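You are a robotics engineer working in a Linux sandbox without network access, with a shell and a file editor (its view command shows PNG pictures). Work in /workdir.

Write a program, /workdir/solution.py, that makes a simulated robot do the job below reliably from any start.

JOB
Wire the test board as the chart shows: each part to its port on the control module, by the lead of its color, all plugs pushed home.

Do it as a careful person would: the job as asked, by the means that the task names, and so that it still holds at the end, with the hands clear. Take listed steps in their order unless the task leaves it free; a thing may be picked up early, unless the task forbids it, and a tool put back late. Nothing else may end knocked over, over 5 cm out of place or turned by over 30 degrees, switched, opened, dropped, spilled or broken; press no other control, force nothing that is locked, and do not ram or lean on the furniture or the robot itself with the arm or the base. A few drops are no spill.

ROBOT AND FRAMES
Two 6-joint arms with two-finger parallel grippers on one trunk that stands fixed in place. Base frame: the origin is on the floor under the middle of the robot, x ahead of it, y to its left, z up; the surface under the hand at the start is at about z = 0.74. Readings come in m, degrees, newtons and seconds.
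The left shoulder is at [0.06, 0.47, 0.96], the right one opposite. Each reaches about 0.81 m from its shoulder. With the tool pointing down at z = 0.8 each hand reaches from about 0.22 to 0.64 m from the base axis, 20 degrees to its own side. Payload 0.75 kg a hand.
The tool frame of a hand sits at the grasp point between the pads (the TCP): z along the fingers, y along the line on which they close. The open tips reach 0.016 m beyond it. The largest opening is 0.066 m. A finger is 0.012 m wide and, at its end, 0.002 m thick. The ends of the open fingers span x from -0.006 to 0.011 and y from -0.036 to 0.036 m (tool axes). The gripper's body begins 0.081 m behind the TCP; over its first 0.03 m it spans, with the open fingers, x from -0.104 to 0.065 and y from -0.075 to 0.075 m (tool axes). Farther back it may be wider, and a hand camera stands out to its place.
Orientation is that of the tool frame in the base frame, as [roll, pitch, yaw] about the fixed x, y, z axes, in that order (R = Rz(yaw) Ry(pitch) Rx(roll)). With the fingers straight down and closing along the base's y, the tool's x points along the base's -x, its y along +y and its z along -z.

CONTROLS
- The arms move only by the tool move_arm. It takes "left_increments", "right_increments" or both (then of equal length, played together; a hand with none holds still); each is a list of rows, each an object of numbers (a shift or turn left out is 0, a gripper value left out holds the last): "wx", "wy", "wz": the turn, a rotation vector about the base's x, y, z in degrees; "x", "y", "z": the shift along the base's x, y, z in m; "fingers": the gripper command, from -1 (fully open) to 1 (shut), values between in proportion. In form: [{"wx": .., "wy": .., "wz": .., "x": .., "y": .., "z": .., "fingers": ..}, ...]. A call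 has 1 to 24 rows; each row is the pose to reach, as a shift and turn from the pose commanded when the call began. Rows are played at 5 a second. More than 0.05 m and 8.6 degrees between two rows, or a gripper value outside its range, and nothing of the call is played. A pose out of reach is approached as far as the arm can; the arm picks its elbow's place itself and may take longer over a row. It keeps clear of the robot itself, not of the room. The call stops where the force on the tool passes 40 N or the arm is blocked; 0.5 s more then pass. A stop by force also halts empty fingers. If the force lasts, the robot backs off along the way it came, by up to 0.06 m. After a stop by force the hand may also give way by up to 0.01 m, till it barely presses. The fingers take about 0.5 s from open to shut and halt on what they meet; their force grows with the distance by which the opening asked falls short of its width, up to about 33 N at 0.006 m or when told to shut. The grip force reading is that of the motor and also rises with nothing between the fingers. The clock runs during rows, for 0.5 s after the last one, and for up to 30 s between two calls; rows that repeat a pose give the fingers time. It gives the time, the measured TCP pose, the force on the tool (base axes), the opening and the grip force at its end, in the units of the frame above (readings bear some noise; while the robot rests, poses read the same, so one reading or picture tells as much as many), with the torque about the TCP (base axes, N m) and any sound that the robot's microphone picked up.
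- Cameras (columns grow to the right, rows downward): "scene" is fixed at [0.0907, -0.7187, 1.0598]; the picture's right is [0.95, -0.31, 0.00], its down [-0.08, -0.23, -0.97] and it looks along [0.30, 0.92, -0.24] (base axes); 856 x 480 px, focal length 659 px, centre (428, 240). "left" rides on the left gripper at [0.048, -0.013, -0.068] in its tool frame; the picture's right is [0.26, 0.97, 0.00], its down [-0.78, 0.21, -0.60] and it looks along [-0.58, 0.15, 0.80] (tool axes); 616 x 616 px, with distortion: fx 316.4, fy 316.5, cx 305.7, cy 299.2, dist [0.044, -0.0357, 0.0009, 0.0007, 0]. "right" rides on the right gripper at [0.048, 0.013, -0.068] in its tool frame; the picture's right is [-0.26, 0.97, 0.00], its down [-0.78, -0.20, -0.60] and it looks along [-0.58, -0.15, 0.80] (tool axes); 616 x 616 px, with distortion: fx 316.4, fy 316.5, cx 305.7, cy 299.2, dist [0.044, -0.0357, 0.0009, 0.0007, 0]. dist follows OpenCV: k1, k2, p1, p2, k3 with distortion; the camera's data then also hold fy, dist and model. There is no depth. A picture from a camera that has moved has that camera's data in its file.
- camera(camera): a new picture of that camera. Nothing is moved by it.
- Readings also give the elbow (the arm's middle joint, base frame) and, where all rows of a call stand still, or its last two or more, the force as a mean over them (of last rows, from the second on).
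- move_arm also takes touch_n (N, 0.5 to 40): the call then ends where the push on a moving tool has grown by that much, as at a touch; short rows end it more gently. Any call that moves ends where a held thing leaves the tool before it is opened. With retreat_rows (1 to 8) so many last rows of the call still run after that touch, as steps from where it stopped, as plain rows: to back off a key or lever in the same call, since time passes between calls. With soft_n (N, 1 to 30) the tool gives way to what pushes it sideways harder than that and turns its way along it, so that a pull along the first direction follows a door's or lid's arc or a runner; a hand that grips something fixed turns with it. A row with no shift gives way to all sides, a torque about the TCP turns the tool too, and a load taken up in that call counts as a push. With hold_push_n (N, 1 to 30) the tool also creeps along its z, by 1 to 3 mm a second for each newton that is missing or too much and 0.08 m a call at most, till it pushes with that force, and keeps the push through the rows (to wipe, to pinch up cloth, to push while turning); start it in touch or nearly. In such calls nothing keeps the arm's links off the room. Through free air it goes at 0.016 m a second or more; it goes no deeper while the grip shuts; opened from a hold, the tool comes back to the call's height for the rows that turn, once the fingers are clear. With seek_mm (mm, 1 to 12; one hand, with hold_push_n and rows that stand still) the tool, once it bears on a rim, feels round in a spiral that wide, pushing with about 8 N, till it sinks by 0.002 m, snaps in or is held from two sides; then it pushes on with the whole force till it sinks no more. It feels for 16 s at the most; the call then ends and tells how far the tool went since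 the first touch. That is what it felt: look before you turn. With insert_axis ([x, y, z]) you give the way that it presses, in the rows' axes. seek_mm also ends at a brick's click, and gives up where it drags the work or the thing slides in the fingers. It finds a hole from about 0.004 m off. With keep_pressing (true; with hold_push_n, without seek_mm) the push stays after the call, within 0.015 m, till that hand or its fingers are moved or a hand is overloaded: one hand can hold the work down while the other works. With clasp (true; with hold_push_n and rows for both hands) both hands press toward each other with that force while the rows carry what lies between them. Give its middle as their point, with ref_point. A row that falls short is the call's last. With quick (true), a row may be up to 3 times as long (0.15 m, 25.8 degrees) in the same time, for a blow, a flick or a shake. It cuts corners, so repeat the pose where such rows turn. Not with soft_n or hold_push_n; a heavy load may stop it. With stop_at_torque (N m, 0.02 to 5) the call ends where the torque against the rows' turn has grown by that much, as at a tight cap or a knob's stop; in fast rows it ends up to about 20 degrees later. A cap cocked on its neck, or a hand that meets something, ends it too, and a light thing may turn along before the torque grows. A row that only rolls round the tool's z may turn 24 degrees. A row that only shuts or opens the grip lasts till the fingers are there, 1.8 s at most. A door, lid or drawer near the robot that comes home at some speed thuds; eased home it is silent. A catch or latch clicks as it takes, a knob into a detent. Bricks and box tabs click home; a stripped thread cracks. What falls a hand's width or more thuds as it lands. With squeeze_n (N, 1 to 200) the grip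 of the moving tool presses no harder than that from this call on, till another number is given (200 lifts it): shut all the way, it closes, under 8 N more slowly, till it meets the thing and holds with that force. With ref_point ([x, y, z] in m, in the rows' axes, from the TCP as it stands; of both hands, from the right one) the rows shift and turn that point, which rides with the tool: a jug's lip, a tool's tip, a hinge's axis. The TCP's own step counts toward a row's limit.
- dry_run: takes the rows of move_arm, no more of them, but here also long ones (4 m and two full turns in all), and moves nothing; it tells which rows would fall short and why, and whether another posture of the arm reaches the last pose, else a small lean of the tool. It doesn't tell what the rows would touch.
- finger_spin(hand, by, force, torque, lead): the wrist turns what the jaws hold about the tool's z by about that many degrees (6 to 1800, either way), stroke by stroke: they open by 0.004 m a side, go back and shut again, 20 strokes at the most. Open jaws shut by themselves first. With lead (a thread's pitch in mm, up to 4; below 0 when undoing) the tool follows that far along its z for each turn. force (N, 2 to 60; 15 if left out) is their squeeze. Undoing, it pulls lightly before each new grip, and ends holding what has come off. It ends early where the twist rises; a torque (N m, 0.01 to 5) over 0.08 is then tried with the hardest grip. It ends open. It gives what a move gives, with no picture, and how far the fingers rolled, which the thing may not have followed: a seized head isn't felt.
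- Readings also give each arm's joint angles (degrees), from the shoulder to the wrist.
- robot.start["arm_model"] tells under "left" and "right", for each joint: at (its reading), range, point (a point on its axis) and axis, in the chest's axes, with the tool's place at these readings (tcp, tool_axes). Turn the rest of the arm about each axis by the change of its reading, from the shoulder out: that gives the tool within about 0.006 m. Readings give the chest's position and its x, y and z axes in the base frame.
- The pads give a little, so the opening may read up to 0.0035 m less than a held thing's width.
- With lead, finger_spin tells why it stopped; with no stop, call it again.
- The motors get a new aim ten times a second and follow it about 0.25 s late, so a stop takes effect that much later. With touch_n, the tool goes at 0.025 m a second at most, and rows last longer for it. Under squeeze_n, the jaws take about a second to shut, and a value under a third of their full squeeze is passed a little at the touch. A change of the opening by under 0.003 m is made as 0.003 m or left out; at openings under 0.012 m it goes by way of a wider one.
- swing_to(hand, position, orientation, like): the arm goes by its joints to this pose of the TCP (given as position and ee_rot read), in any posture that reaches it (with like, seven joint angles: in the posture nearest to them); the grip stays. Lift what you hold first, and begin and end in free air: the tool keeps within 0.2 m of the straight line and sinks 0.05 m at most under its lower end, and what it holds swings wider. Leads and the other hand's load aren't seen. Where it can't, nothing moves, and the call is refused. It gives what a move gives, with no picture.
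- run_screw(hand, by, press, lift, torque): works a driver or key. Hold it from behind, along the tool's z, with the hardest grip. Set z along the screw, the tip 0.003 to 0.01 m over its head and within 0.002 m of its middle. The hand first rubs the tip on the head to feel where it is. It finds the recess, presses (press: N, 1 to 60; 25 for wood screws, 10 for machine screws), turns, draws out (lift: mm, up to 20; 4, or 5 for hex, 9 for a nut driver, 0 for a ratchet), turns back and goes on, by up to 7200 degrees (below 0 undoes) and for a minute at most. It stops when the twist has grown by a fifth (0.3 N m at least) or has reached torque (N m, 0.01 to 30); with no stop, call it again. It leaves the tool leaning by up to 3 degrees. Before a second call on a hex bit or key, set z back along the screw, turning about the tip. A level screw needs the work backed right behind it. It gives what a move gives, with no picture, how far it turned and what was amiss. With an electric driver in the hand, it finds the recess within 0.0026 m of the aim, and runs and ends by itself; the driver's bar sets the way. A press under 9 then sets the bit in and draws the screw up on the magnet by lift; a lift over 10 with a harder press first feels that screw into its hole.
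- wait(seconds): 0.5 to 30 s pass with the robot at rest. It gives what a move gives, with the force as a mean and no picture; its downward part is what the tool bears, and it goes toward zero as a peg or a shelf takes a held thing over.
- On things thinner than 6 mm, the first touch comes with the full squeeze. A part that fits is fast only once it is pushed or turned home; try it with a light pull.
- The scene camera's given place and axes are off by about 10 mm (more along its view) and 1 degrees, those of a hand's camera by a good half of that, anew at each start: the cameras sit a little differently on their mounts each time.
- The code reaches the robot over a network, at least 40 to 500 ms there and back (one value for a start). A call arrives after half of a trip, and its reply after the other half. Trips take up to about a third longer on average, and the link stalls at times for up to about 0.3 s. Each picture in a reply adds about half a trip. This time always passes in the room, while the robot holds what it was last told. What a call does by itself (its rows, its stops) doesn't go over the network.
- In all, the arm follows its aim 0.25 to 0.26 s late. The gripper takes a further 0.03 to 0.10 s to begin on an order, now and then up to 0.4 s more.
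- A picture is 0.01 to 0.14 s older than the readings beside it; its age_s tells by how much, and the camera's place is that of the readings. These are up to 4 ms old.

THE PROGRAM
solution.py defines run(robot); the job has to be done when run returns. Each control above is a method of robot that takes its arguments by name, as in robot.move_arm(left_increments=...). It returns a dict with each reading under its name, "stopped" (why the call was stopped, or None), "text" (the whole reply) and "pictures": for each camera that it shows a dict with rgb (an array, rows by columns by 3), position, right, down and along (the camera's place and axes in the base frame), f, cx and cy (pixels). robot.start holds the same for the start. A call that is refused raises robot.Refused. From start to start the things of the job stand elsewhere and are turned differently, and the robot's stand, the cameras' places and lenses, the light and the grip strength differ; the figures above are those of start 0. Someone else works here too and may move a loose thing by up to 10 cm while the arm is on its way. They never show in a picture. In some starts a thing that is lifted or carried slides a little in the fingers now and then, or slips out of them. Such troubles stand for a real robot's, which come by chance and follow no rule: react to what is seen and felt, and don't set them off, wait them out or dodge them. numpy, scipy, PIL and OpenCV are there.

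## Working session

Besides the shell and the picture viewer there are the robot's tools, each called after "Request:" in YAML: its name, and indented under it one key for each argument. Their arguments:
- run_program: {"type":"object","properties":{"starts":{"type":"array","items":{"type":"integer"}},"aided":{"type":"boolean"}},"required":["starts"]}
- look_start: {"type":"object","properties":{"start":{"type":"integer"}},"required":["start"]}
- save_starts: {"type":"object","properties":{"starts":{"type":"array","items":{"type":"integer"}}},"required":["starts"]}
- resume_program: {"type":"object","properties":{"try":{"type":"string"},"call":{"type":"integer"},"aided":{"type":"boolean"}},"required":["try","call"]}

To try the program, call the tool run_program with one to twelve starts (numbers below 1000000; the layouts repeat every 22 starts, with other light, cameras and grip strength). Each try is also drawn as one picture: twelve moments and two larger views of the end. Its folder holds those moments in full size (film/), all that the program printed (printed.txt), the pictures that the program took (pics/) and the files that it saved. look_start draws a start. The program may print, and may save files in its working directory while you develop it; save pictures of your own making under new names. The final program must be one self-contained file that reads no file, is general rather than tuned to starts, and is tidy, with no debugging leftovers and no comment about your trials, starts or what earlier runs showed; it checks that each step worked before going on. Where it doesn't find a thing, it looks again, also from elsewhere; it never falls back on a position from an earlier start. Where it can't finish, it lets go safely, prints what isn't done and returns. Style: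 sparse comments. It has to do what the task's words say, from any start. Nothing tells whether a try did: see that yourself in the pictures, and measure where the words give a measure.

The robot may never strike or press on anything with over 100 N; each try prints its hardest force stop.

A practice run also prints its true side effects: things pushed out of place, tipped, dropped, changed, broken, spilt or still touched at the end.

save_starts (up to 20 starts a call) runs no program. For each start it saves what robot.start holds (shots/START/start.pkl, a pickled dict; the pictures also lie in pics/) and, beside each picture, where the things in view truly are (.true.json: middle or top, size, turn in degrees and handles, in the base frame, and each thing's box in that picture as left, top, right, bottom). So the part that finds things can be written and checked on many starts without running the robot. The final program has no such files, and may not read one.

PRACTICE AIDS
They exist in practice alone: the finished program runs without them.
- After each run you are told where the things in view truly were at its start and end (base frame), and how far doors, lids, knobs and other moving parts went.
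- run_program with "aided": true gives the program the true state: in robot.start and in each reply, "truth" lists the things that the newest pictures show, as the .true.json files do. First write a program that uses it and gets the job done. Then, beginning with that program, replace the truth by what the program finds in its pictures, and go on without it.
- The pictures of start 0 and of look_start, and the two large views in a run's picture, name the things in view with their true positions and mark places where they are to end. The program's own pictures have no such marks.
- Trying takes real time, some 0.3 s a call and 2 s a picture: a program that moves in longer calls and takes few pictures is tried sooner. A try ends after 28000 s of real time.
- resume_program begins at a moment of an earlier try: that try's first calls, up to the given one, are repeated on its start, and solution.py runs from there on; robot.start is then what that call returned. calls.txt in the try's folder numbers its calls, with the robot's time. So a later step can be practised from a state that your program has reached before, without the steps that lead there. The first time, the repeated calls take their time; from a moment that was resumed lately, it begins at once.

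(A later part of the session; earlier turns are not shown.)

View /workdir/tmp/v.png

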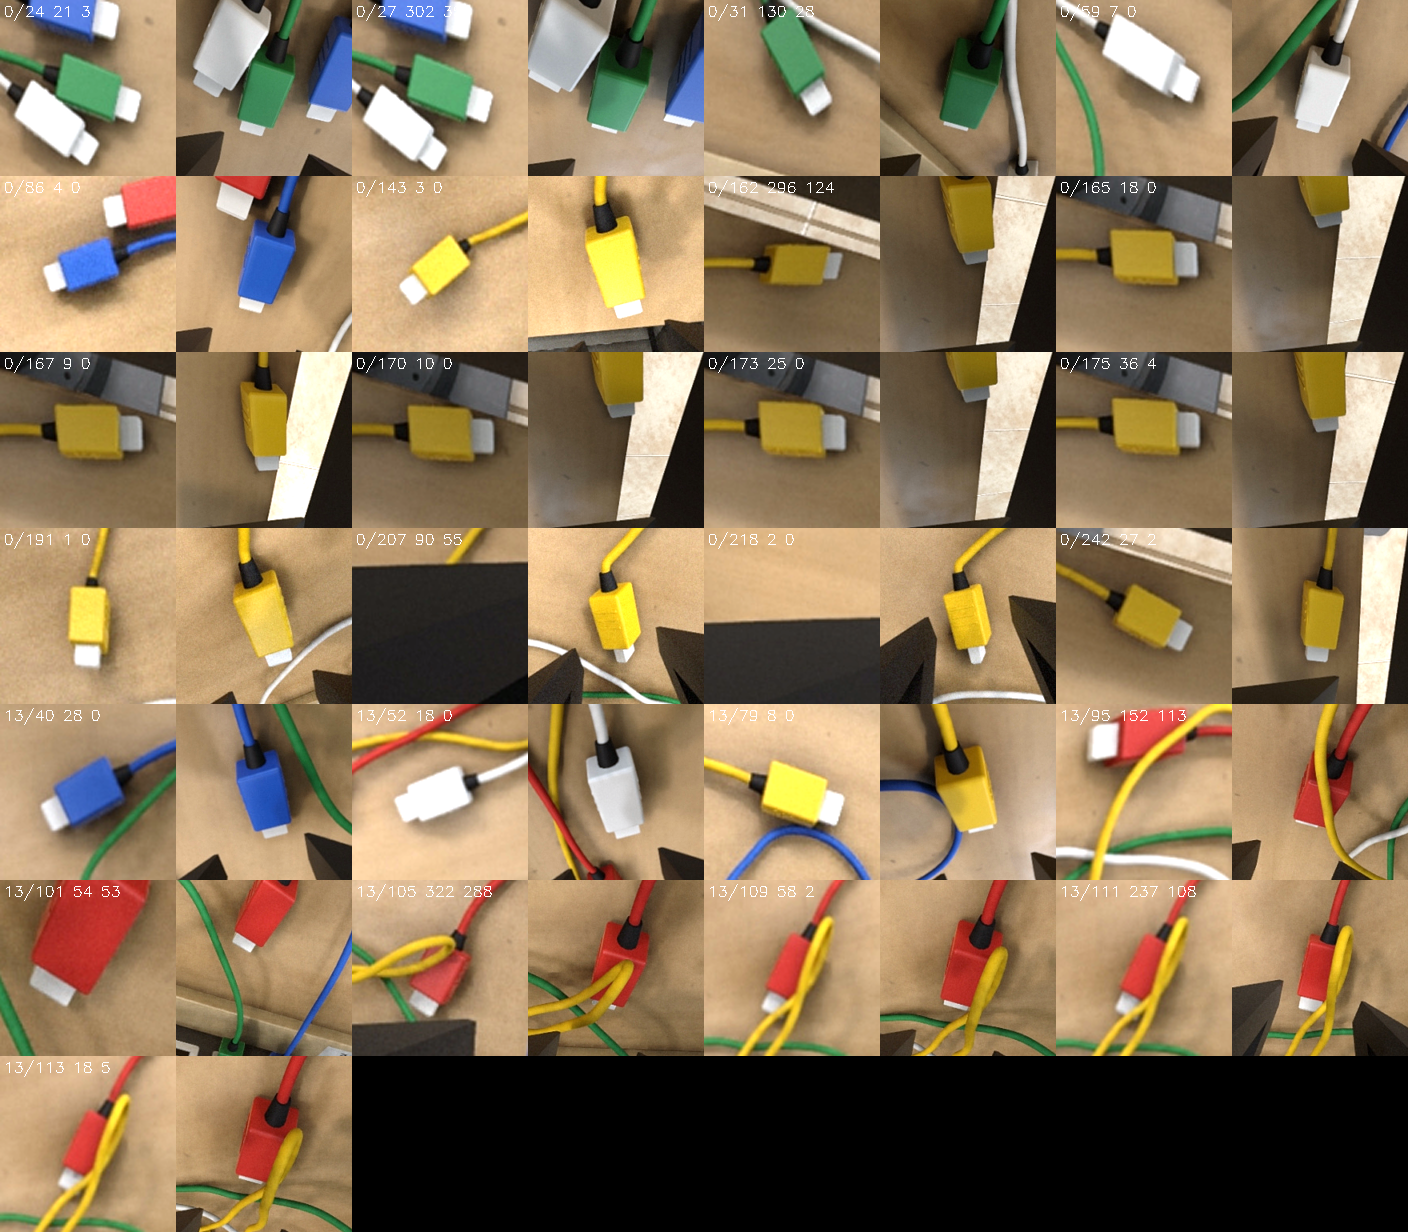

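```bash
cd /workdir && ls src tmp runs && wc -l src/*
```

```text
runs:
003_start0
004_start0
005_start0
006_start1
006_start2
007_start1
007_start2
008_start0
008_start3
008_start5
008_start8
009_start0
010_start0
010_start8
011_start8
012_start8
013_start8
014_start0
015_start0
015_start13
015_start8

src:
a_geom.py
b_edges.py
c_models.py
d_plugs.py
e_arm.py
f_room.py
g_plan.py
h_bench.py
i_errand.py
j_job.py

tmp:
a.py
b.py
ba.pkl
ba.py
build.sh
cal.pkl
cal1.py
cal2.py
cams0.pkl
close.pkl
core.py
crop.py
ds.py
fing.py
fing2.py
h1.py
h2.py
h3.py
h4.py
hooks.py
keep.pkl
kfit.py
kfit2.py
kfit3.py
kin.py
lag.pkl
lag.py
lag2.py
lag3.py
lag4.py
layouts.pkl
logv.py
mkstate.py
mont.py
mont2.py
o2.txt
ord.py
pg.py
plot.py
reach.py
scene0.png
scene1.png
scene2.png
scene3.png
solution_010.py
state.py
t_held.py
topv.py
tr.py
u.py
v.png
x_body.py
x_cal.py
x_enter.py
x_ins.py
xlib.py
z.png
z0.png
z3.png
z5.png
z8.png
  117 src/a_geom.py
  179 src/b_edges.py
  167 src/c_models.py
  253 src/d_plugs.py
  137 src/e_arm.py
   71 src/f_room.py
  160 src/g_plan.py
  157 src/h_bench.py
  312 src/i_errand.py
   55 src/j_job.py
 1608 total
```

```bash
cd /workdir && cat src/a_geom.py src/b_edges.py src/c_models.py
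```

```text
import copy
import itertools

import cv2
import numpy as np
from scipy.ndimage import gaussian_filter1d, map_coordinates
from scipy.optimize import least_squares
from scipy.spatial.transform import Rotation

MM = 0.001
DEG = np.pi / 180
TABLE = 0.74


# ---------------------------------------------------------------- poses

def pose(R=np.eye(3), p=(0, 0, 0)):
    T = np.eye(4)
    T[:3, :3], T[:3, 3] = R, p
    return T


def shift(x=0.0, y=0.0, z=0.0):
    return pose(p=(x, y, z))


def turn(axis, angle):
    i, j = {"x": (1, 2), "y": (2, 0), "z": (0, 1)}[axis]
    T = np.eye(4)
    T[i, i] = T[j, j] = np.cos(angle)
    T[j, i], T[i, j] = np.sin(angle), -np.sin(angle)
    return T


def twist(v):
    return pose(Rotation.from_rotvec(v[:3]).as_matrix(), v[3:])


def untwist(T):
    return np.r_[Rotation.from_matrix(T[:3, :3]).as_rotvec(), T[:3, 3]]


def inv(T):
    return pose(T[:3, :3].T, -T[:3, :3].T @ T[:3, 3])


def apply(T, X):
    return np.asarray(X, float) @ T[:3, :3].T + T[:3, 3]


def gap(A, B):
    """Turn and shift from pose B to pose A, in the axes that both are given in."""
    return np.r_[Rotation.from_matrix(A[:3, :3] @ B[:3, :3].T).as_rotvec(), A[:3, 3] - B[:3, 3]]


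def moved(T, v):
    return pose(Rotation.from_rotvec(v[:3]).as_matrix() @ T[:3, :3], T[:3, 3] + v[3:])


def heading(T):
    return np.arctan2(T[1, 0], T[0, 0])


def wrap(a):
    return (a + np.pi) % (2 * np.pi) - np.pi


def norm(v):
    return float(np.linalg.norm(v))


def flat(x, y, z, yaw):
    return shift(x, y, z) @ turn("z", yaw)


def tilted(tilt):
    """The tool pointing down and leaning forward, its camera behind it."""
    return turn("y", np.pi - tilt)


def stance(x, y, z, yaw, tilt):
    return flat(x, y, z, yaw * DEG) @ tilted(tilt * DEG)


def about(point, T):
    return pose(p=point) @ T @ pose(p=-np.asarray(point))


# ---------------------------------------------------------------- arm kinematics

SHOULDER = {"left": np.array([0.06, 0.47, 0.96]), "right": np.array([0.06, -0.47, 0.96])}
UPPER, FORE, HAND = 0.3059, 0.3, 0.2


def forward(side, q):
    return (pose(p=SHOULDER[side]) @ turn("z", q[0]) @ turn("y", q[1]) @ shift(z=UPPER)
            @ turn("y", q[2] - np.pi / 2) @ shift(FORE) @ turn("x", q[3]) @ turn("y", q[4])
            @ turn("x", q[5]) @ shift(HAND) @ turn("y", np.pi / 2))


def inverse(side, T):
    d = T[:3, 3] - HAND * T[:3, 2] - SHOULDER[side]
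    reach = np.clip(norm(d), 0.05, UPPER + FORE - 1e-5)
    lean = np.arctan2(np.hypot(d[0], d[1]), d[2]) - np.arccos(
        (UPPER ** 2 + reach ** 2 - FORE ** 2) / (2 * UPPER * reach))
    bend = np.arccos((reach ** 2 - UPPER ** 2 - FORE ** 2) / (2 * UPPER * FORE))
    yaw = np.arctan2(d[1], d[0])
    M = inv(turn("z", yaw) @ turn("y", lean + bend - np.pi / 2)) @ T @ turn("y", -np.pi / 2)
    roll, pitch = np.arctan2(M[1, 0], -M[2, 0]), np.arccos(np.clip(M[0, 0], -1, 1))
    N = inv(turn("x", roll) @ turn("y", pitch)) @ M
    return np.array([yaw, lean, bend, roll, pitch, np.arctan2(N[2, 1], N[1, 1])])


def jacobian(side, q):
    T = forward(side, q)
    return np.array([gap(forward(side, q + 1e-5 * e), T) / 1e-5 for e in np.eye(6)]).T


# ---------------------------------------------------------------- pictures and edge fitting

class View:
    """One picture. T is the camera's pose in the room, as well as it is known."""

    def __init__(self, picture, gains=(1, 1, 1)):
        self.rgb = picture["rgb"].astype(np.float32) * np.float32(gains)
        self.size = np.array(self.rgb.shape[1::-1])
        self.focal = np.array([picture["f"], picture.get("fy", picture["f"])])
        self.centre = np.array([picture["cx"], picture["cy"]])
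        self.dist = np.array(picture.get("dist", np.zeros(5)), float)
        axes = np.array([picture["right"], picture["down"], picture["along"]]).T
        self.T = pose(Rotation.from_matrix(axes).as_matrix(), picture["position"])
        self.blocked = np.zeros(self.rgb.shape[:2], np.uint8)

    def pixels(self, X):
        """Pixels of points given in the camera's frame."""
        n = np.clip(X[..., :2] / np.maximum(X[..., 2:], 1e-3), -1.25, 1.25)
        x, y = n[..., 0], n[..., 1]
        k1, k2, p1, p2 = self.dist[:4]
        r = x * x + y * y
        gain = 1 + k1 * r + k2 * r * r
        n = np.stack([x * gain + 2 * p1 * x * y + p2 * (r + 2 * x * x),
                      y * gain + p1 * (r + 2 * y * y) + 2 * p2 * x * y], -1)
        return n * self.focal + self.centre

    def rays(self, pixels):
        K = np.array([[self.focal[0], 0, self.centre[0]], [0, self.focal[1], self.centre[1]], [0, 0, 1]])
        n = cv2.undistortPoints(np.array(pixels, float).reshape(-1, 1, 2), K, self.dist).reshape(-1, 2)
        return np.c_[n, np.ones(len(n))]

    def on_level(self, pixels, z):
        d = self.rays(pixels) @ self.T[:3, :3].T
        return self.T[:3, 3] + d * ((z - self.T[2, 3]) / np.minimum(d[:, 2:], -1e-3))

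    def sees(self, pixels, margin=4):
        inside = np.all((pixels > margin) & (pixels < self.size - 1 - margin), -1)
        return inside & (nearest(self.blocked, pixels) == 0)

    def hull(self, X, grow=0):
        """Mask of the convex body with these corners (camera frame)."""
        mask = np.zeros(self.rgb.shape[:2], np.uint8)
        outline = cv2.convexHull(np.round(self.pixels(X)).astype(np.int32))
        cv2.fillConvexPoly(mask, outline, 1)
        if grow:
            cv2.polylines(mask, [outline], True, 1, 2 * grow)
        return mask


def disc(radius):
    return cv2.getStructuringElement(cv2.MORPH_ELLIPSE, (2 * radius + 1, 2 * radius + 1))


def nearest(image, pixels):
    u = np.clip(np.round(pixels[..., 0]).astype(int), 0, image.shape[1] - 1)
    v = np.clip(np.round(pixels[..., 1]).astype(int), 0, image.shape[0] - 1)
    return image[v, u]


def sample(images, layer, pixels):
    layer = np.broadcast_to(layer[:, None], pixels.shape[:2])
    return map_coordinates(images, [layer, pixels[..., 1], pixels[..., 0]], order=1, mode="nearest")


def edge(a, b, bright, trim=1.0, step=1.5, swell=0.0, weight=1.0, group=0, layer=0):
    """Points on an edge from a to b (mm), as rows: place, direction, way to the bright side, and the rest.

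    `swell` is the radius of a rounded edge, `layer` the image in which it shows.
    """
    a, b = np.array(a, float), np.array(b, float)
    along = (b - a) / norm(b - a)
    length = norm(b - a) - 2 * trim
    return [np.r_[(a + along * (trim + s)) * MM, along, bright, swell * MM, weight, group, layer]
            for s in np.linspace(0, length, max(2, int(length / step) + 1))]


def project_edges(view, edges, T):
    """Pixels and unit normals (toward the bright side) of model edges, and which are in view."""
    X = apply(T, edges[:, :3])
    u = view.pixels(X)
    along = view.pixels(X + 1e-4 * edges[:, 3:6] @ T[:3, :3].T) - u
    n = along[:, ::-1] * [-1, 1] / (np.linalg.norm(along, axis=1, keepdims=True) + 1e-12)
    bright = view.pixels(X + 1e-4 * edges[:, 6:9] @ T[:3, :3].T) - u
    n *= np.where((bright * n).sum(1) < 0, -1, 1)[:, None]
    u = u - n * (edges[:, 9] * view.focal[0] / np.linalg.norm(X, axis=1)
                 * (1 + ((X[:, :2] * n).sum(1) / X[:, 2]) ** 2) ** 0.5
                 * np.linalg.norm(X, axis=1) / X[:, 2])[:, None]
    return u, n, (X[:, 2] > 0.02) & view.sees(u)


def find_edges(images, layer, u, n, radius, contrast):
    """Offset of the steepest rise along each normal, and whether it is a clear one.

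    `images` holds one or more sets of layers; the set that rises most counts.
    """
    s = np.arange(-radius - 2.5, radius + 2.51, 0.5)
    line = u[:, None] + n[:, None] * s[:, None]
    side = (n[:, ::-1] * [-1, 1])[:, None]
    profiles = [sum(sample(each, layer, line + k * side) for k in (-1, 0, 1)) / 3 for each in images]
    rise = 2 * gaussian_filter1d(profiles, 1.6, axis=2, order=1, mode="nearest").max(0)[:, 4:-4]
    s, rows = s[4:-4], np.arange(len(u))
    peak = np.zeros(rise.shape, bool)
    peak[:, 1:-1] = (rise[:, 1:-1] >= rise[:, :-2]) & (rise[:, 1:-1] >= rise[:, 2:])
    j = np.clip((rise * peak * np.exp(-0.7 * (s / radius) ** 2)).argmax(1), 1, len(s) - 2)
    a, b, c = rise[rows, j - 1], rise[rows, j], rise[rows, j + 1]
    offset = s[j] + 0.25 * np.clip((a - c) / np.minimum(a - 2 * b + c, -1e-9), -2, 2)
    return offset, peak[rows, j] & (b > contrast)


def slopes(view, images, blur=1.5):
    return np.array([[np.dstack(np.gradient(cv2.GaussianBlur(image, (0, 0), blur))[::-1]) for image in each]
                     for each in images]) * (view.blocked == 0)[..., None]


def edge_score(slope, edges, u, n, cap):
    """How well the edges, at each of several sets of pixels u, lie on rises of the picture."""
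    x = np.clip(np.round(u[..., 0]).astype(int), 0, slope.shape[3] - 1)
    y = np.clip(np.round(u[..., 1]).astype(int), 0, slope.shape[2] - 1)
    return np.clip((slope[:, edges[:, 12].astype(int), y, x] * n).sum(-1).max(0), -cap, cap) @ edges[:, 10]


def slide_edges(view, slope, edges, T, radius, cap):
    """The pose, turned about the camera, at which the model's edges lie best on the picture's."""
    u, n, seen = project_edges(view, edges, T)
    if seen.sum() < 5:
        return T
    steps = np.arange(-radius, radius + 1, 1 if radius < 12 else 2)
    shifts = np.array(list(itertools.product(steps, steps)), float)
    score = edge_score(slope, edges[seen], u[seen] + shifts[:, None], n[seen], cap)
    best = shifts[(score * (1 - 0.15 * (shifts ** 2).sum(1) / radius ** 2)).argmax()]
    middle = u[seen].mean(0)
    a, b = (r / norm(r) for r in view.rays([middle, middle + best]))
    return twist(np.r_[np.cross(a, b), 0, 0, 0]) @ T


class Fit:
    """Pose T of an edge model in the camera's frame, fitted to a picture.

    The prior pose holds to within `spread` (turns about `pivot` and shifts, in the model's axes).
    """

    def __init__(self, view, images, model, prior, spread, radii, contrast, start=None, pivot=(0, 0, 0)):
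        self.T = prior if start is None else start
        self.share, self.count, self.info = 0.0, 0, np.zeros((6, 6))
        self.edges, self.good = np.zeros((0, 13)), np.zeros(0, bool)
        to_pivot = self.to_pivot = pose(p=pivot)
        stiffness = np.diag(1 / np.asarray(spread, float) ** 2)
        for radius in radii:
            edges = model(self.T)
            u, n, seen = project_edges(view, edges, self.T)
            if seen.sum() < 6:
                self.share, self.count = 0.0, 0
                return
            edges, u, n = edges[seen], u[seen], n[seen]
            offset, clear = find_edges(images, edges[:, 12], u, n, radius, contrast)
            frame = self.T @ to_pivot
            X = edges[:, :3] - pivot
            base = view.pixels(apply(frame, X))
            J = np.array([((view.pixels(apply(frame @ twist(1e-6 * e), X)) - base) * n).sum(1)
                          for e in np.eye(6)]).T / 1e-6
            away = untwist(inv(prior @ to_pivot) @ frame)
            step = np.zeros(6)
            scale = max(0.5, radius / 4)
            for k in (3, 2, 1.5, 1, 1, 1):
                error = offset - J @ step
                weight = clear * edges[:, 10] / (1 + (error / (k * scale)) ** 2) ** 2 / (2 * scale) ** 2
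                self.info = J.T @ (J * weight[:, None])
                step = np.linalg.solve(self.info + stiffness, J.T @ (weight * offset) - stiffness @ away)
            self.T = frame @ twist(step) @ inv(to_pivot)
            self.edges, self.good = edges, clear & (np.abs(offset - J @ step) < 1.0)
            self.count = int(self.good.sum())
            self.share = float(np.average(self.good, weights=edges[:, 10]))

    def share_of(self, group):
        """How many of a group's points were found, and how many are in view."""
        mine = self.edges[:, 11] == group
        return int(self.good[mine].sum()), int(mine.sum())


# ---------------------------------------------------------------- the fingers

def finger_edges(opening):
    g, rows = opening / MM / 2, []
    for s in (1, -1):
        rows += edge([-0.3, s * (g + 0.15), 16], [-10.75, s * (g + 2.9), -14], [0, -s, 0], 3)
        rows += edge([-0.3, s * (g + 0.15), 16], [9.5, s * (g + 0.15), 16], [0, -s, 1], 1.4, 0.8)
        rows += edge([9.5, s * (g + 1.8), 16], [14.7, s * (g + 12.1), -9], [1, 0, 1], 3)
    return np.array(rows)


def finger_bodies(opening):
    g = opening / MM / 2
    return [np.array([[-0.3, s * g, 16], [9.5, s * g, 16], [9.5, s * (g + 2), 16], [-22, s * (g + 5.5), -46],
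                      [22, s * (g + 4), -42], [-22, s * (g + 30), -46], [21.5, s * (g + 26), -42]]) * MM
            for s in (1, -1)]


def find_mount(view, nominal, opening):
    """Where the tool truly is in the camera's frame, from the outline of the fingers."""
    image = 60 * np.log(view.rgb.mean(2) + 15)[None, None]
    edges = finger_edges(opening)
    n = project_edges(view, edges, nominal)[1]
    across, along = np.arange(-11, 11.1) * MM, np.arange(-24, 24.1, 2) * MM
    shifts = np.array(list(itertools.product(across, across, along)))
    u = view.pixels(apply(nominal, edges[:, :3])[None] + shifts[:, None])
    score = edge_score(slopes(view, image, 2), edges, u, n, 6)
    start = pose(p=shifts[score.argmax()]) @ nominal
    return Fit(view, image, lambda T: edges, nominal, [0.4 * DEG] * 3 + [6 * MM] * 3, (6, 3, 2), 3,
               start, inv(nominal)[:3, 3])


# ---------------------------------------------------------------- the board
# Its frame: origin in the mouth of port 3, x into the sockets, y to the left. Sizes in mm.

SOCKETS = {"heater": 225, "inlet valve": 145, "port 1": 80, "port 2": 40, "port 3": 0, "port 4": -40,
           "port 5": -80, "door switch": -145, "wash motor": -210, "sensor": -275}
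SOCKET_HEIGHT = 38 * MM
PLATE_TOP, PLATE_FRONT, PLATE_ENDS = -26.4, -32.5, (-308, 258)
POST, MODULE = 15.1, 104.3
BOARD_BODIES = np.array([[[0, -MODULE, PLATE_TOP], [70, MODULE, 31]]]
                        + [[[0, y - POST, PLATE_TOP], [27, y + POST, 14]]
                           for y in SOCKETS.values() if abs(y) > MODULE]) * MM
FRAMES, LABELS, OUTLINES, PLATE = 10, 11, 12, 13


def board_edges():
    rows = []

    def rectangle(y, w, h, way, trim, step, group):
        for s in (1, -1):
            rows.extend(edge([0, y - w, s * h], [0, y + w, s * h], [0, 0, s * way], trim, step, group=group))
            rows.extend(edge([0, y + s * w, -h], [0, y + s * w, h], [0, s * way, 0], trim, step, group=group))

    for i, y in enumerate(SOCKETS.values()):
        rectangle(y, 6.7, 3.6, 1, 1.2, 1.2, i)
        if abs(y) < MODULE:
            rectangle(y, 13.78, 11.08, -1, 3, 2, FRAMES)
            continue
        rows += edge([0, y - POST, PLATE_TOP], [0, y + POST, PLATE_TOP], [0, 0, 1], 3, 3, 0, 0.5, OUTLINES)
        for s, x in ((1, -25.9), (-1, -2.7)):
            rows += edge([0.5, y + s * POST, PLATE_TOP], [0.5, y + s * POST, 14], [0, -s, 0], 3, 3, 0, 0.5, OUTLINES)
            rows += edge([-2.7, y + s * 28, PLATE_TOP], [-25.9, y + s * 28, PLATE_TOP], [0, -s, 0], 2, 3, group=LABELS)
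            rows += edge([x, y - 28, PLATE_TOP], [x, y + 28, PLATE_TOP], [s, 0, 0], 3, 4, group=LABELS)
    rows += edge([0, -MODULE, PLATE_TOP], [0, MODULE, PLATE_TOP], [0, 0, -1], 4, 4, 0, 0.5, OUTLINES)
    rows += edge([PLATE_FRONT, PLATE_ENDS[0], -37.5], [PLATE_FRONT, PLATE_ENDS[1], -37.5], [0, 0, 1], 8, 4, 0, 0.3, PLATE)
    return np.array(rows)


BOARD_EDGES = board_edges()


def behind(eye, X, boxes, slack=0.8 * MM):
    """Which points are hidden from the eye by one of the boxes."""
    hidden = np.zeros(len(X), bool)
    d = eye - X + 1e-12
    for low, high in boxes:
        a, b = (low + slack - X) / d, (high - slack - X) / d
        enter, leave = np.minimum(a, b).max(1), np.maximum(a, b).min(1)
        hidden |= (leave > np.maximum(enter, 0)) & (enter < 1)
    return hidden


def board_model(taken=()):
    boxes = list(BOARD_BODIES)
    boxes += [np.array([[-34, SOCKETS[s] - 11, -10], [1, SOCKETS[s] + 11, 10]]) * MM for s in taken]

    def model(T):
        eye, E = inv(T)[:3, 3], BOARD_EDGES
        to_eye = eye - E[:, :3]
        distance = np.linalg.norm(to_eye, axis=1)
        upright = (E[:, 11] == OUTLINES) & (np.abs(E[:, 5]) > 0.5)
        keep = ~(upright & ((to_eye * E[:, 6:9]).sum(1) < 0.003))
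        keep &= distance < max(0.22, 1.6 * distance.min())
        return E[keep & ~behind(eye, E[:, :3], boxes)]
    return model


def board_image(view):
    return 60 * np.log(view.rgb[..., 1:].mean(2) + 60)[None, None]


def find_slots(view):
    """Pixels of dark, solid spots of a slot's size with white all round."""
    grey = cv2.GaussianBlur(view.rgb.max(2), (0, 0), 0.8)
    ground = cv2.morphologyEx(grey, cv2.MORPH_CLOSE, disc(14))
    count, labels, stats, centres = cv2.connectedComponentsWithStats(
        ((grey < 0.5 * ground) & (view.blocked == 0)).astype(np.uint8))
    corners = np.array([[0, -6.4, -3], [0, 6.4, -3], [0, 6.4, 3], [0, -6.4, 3]]) * MM
    spots = []
    for i in range(1, count):
        x, y, w, h, area = stats[i]
        if area < 15 or min(x, y) < 5:
            continue
        place = view.on_level([centres[i]], TABLE + SOCKET_HEIGHT)[0]
        expected = cv2.contourArea(np.float32(view.pixels(apply(inv(view.T), place + corners))))
        if norm(place - view.T[:3, 3]) > 0.45 or not 0.35 * expected < area < 2.2 * expected:
            continue
        window = np.s_[y - 5:y + h + 5, x - 5:x + w + 5]
        spot = (labels[window] == i).astype(np.uint8)
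        ring = view.rgb[window][cv2.dilate(spot, disc(4)) > cv2.dilate(spot, disc(2))]
        solid = area > 0.95 * cv2.contourArea(cv2.convexHull(cv2.findNonZero(spot)))
        if solid and np.percentile(ring[:, 2], 15) > 0.4 * nearest(ground, centres[i]):
            spots.append(centres[i])
    return np.array(spots).reshape(-1, 2)


def match_slots(view, spots, T, pairs, pivot, spread):
    """Extend two pairs of slot and spot along the row. Gives the pairs and the pose that they imply."""
    X = np.array([[0, y * MM, 0] for y in SOCKETS.values()]) - pivot
    frame = T @ pose(p=pivot)
    u = view.pixels(apply(frame, X))
    J = np.stack([view.pixels(apply(frame @ twist(1e-6 * e), X)) - u for e in np.eye(6)], -1) / 1e-6
    for tolerance in (9, 9, 7, 5, 4):
        k, i = np.array(pairs).T
        A = J[k].reshape(-1, 6)
        v = np.linalg.solve(A.T @ A + np.diag(spread ** -2.0), A.T @ (spots[i] - u[k]).ravel())
        miss = np.linalg.norm((u + J @ v)[:, None] - spots, axis=2)
        pairs = tuple((k, miss[k].argmin()) for k in np.flatnonzero(miss.min(1) < tolerance)) or pairs
    return pairs, frame @ twist(v) @ pose(p=-pivot)


def search_board(view, tcp):
    """The board's fit in a picture, without knowing where it stands; None if it isn't seen."""
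    spots = find_slots(view)
    if len(spots) < 4:
        return None
    level = TABLE + SOCKET_HEIGHT
    places = view.on_level(spots, level) @ [1, 1j, 0]
    slots = 1j * np.array(list(SOCKETS.values())) * MM
    spread = np.array([4 * DEG, 4 * DEG, 10 * DEG, 0.05, 0.05, 0.012])
    guesses = {}
    for (i, j), k in itertools.product(itertools.permutations(range(len(spots)), 2), range(len(slots) - 1)):
        scale = (places[i] - places[j]) / (slots[k] - slots[k + 1])
        if 0.7 < abs(scale) < 1.4 and abs(np.angle(scale)) < 35 * DEG:
            origin = places[i] - scale / abs(scale) * slots[k]
            prior = inv(view.T) @ flat(origin.real, origin.imag, level, np.angle(scale))
            pivot = apply(inv(prior), tcp)
            pairs, start = match_slots(view, spots, prior, ((k, i), (k + 1, j)), pivot, spread)
            guesses[pairs] = prior, start, pivot
    image, fits = board_image(view), []
    for pairs in sorted(guesses, key=len, reverse=True)[:5]:
        prior, start, pivot = guesses[pairs]
        if len(pairs) >= 4 and any(abs(slots[k]) > MODULE * MM for k, _ in pairs):
            fits.append(Fit(view, image, board_model(), prior, spread, (6, 4, 3, 2, 2), 1.0, start, pivot))
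    return max((f for f in fits if f.share > 0.6 and f.count > 200), key=lambda f: f.count * f.share, default=None)
```

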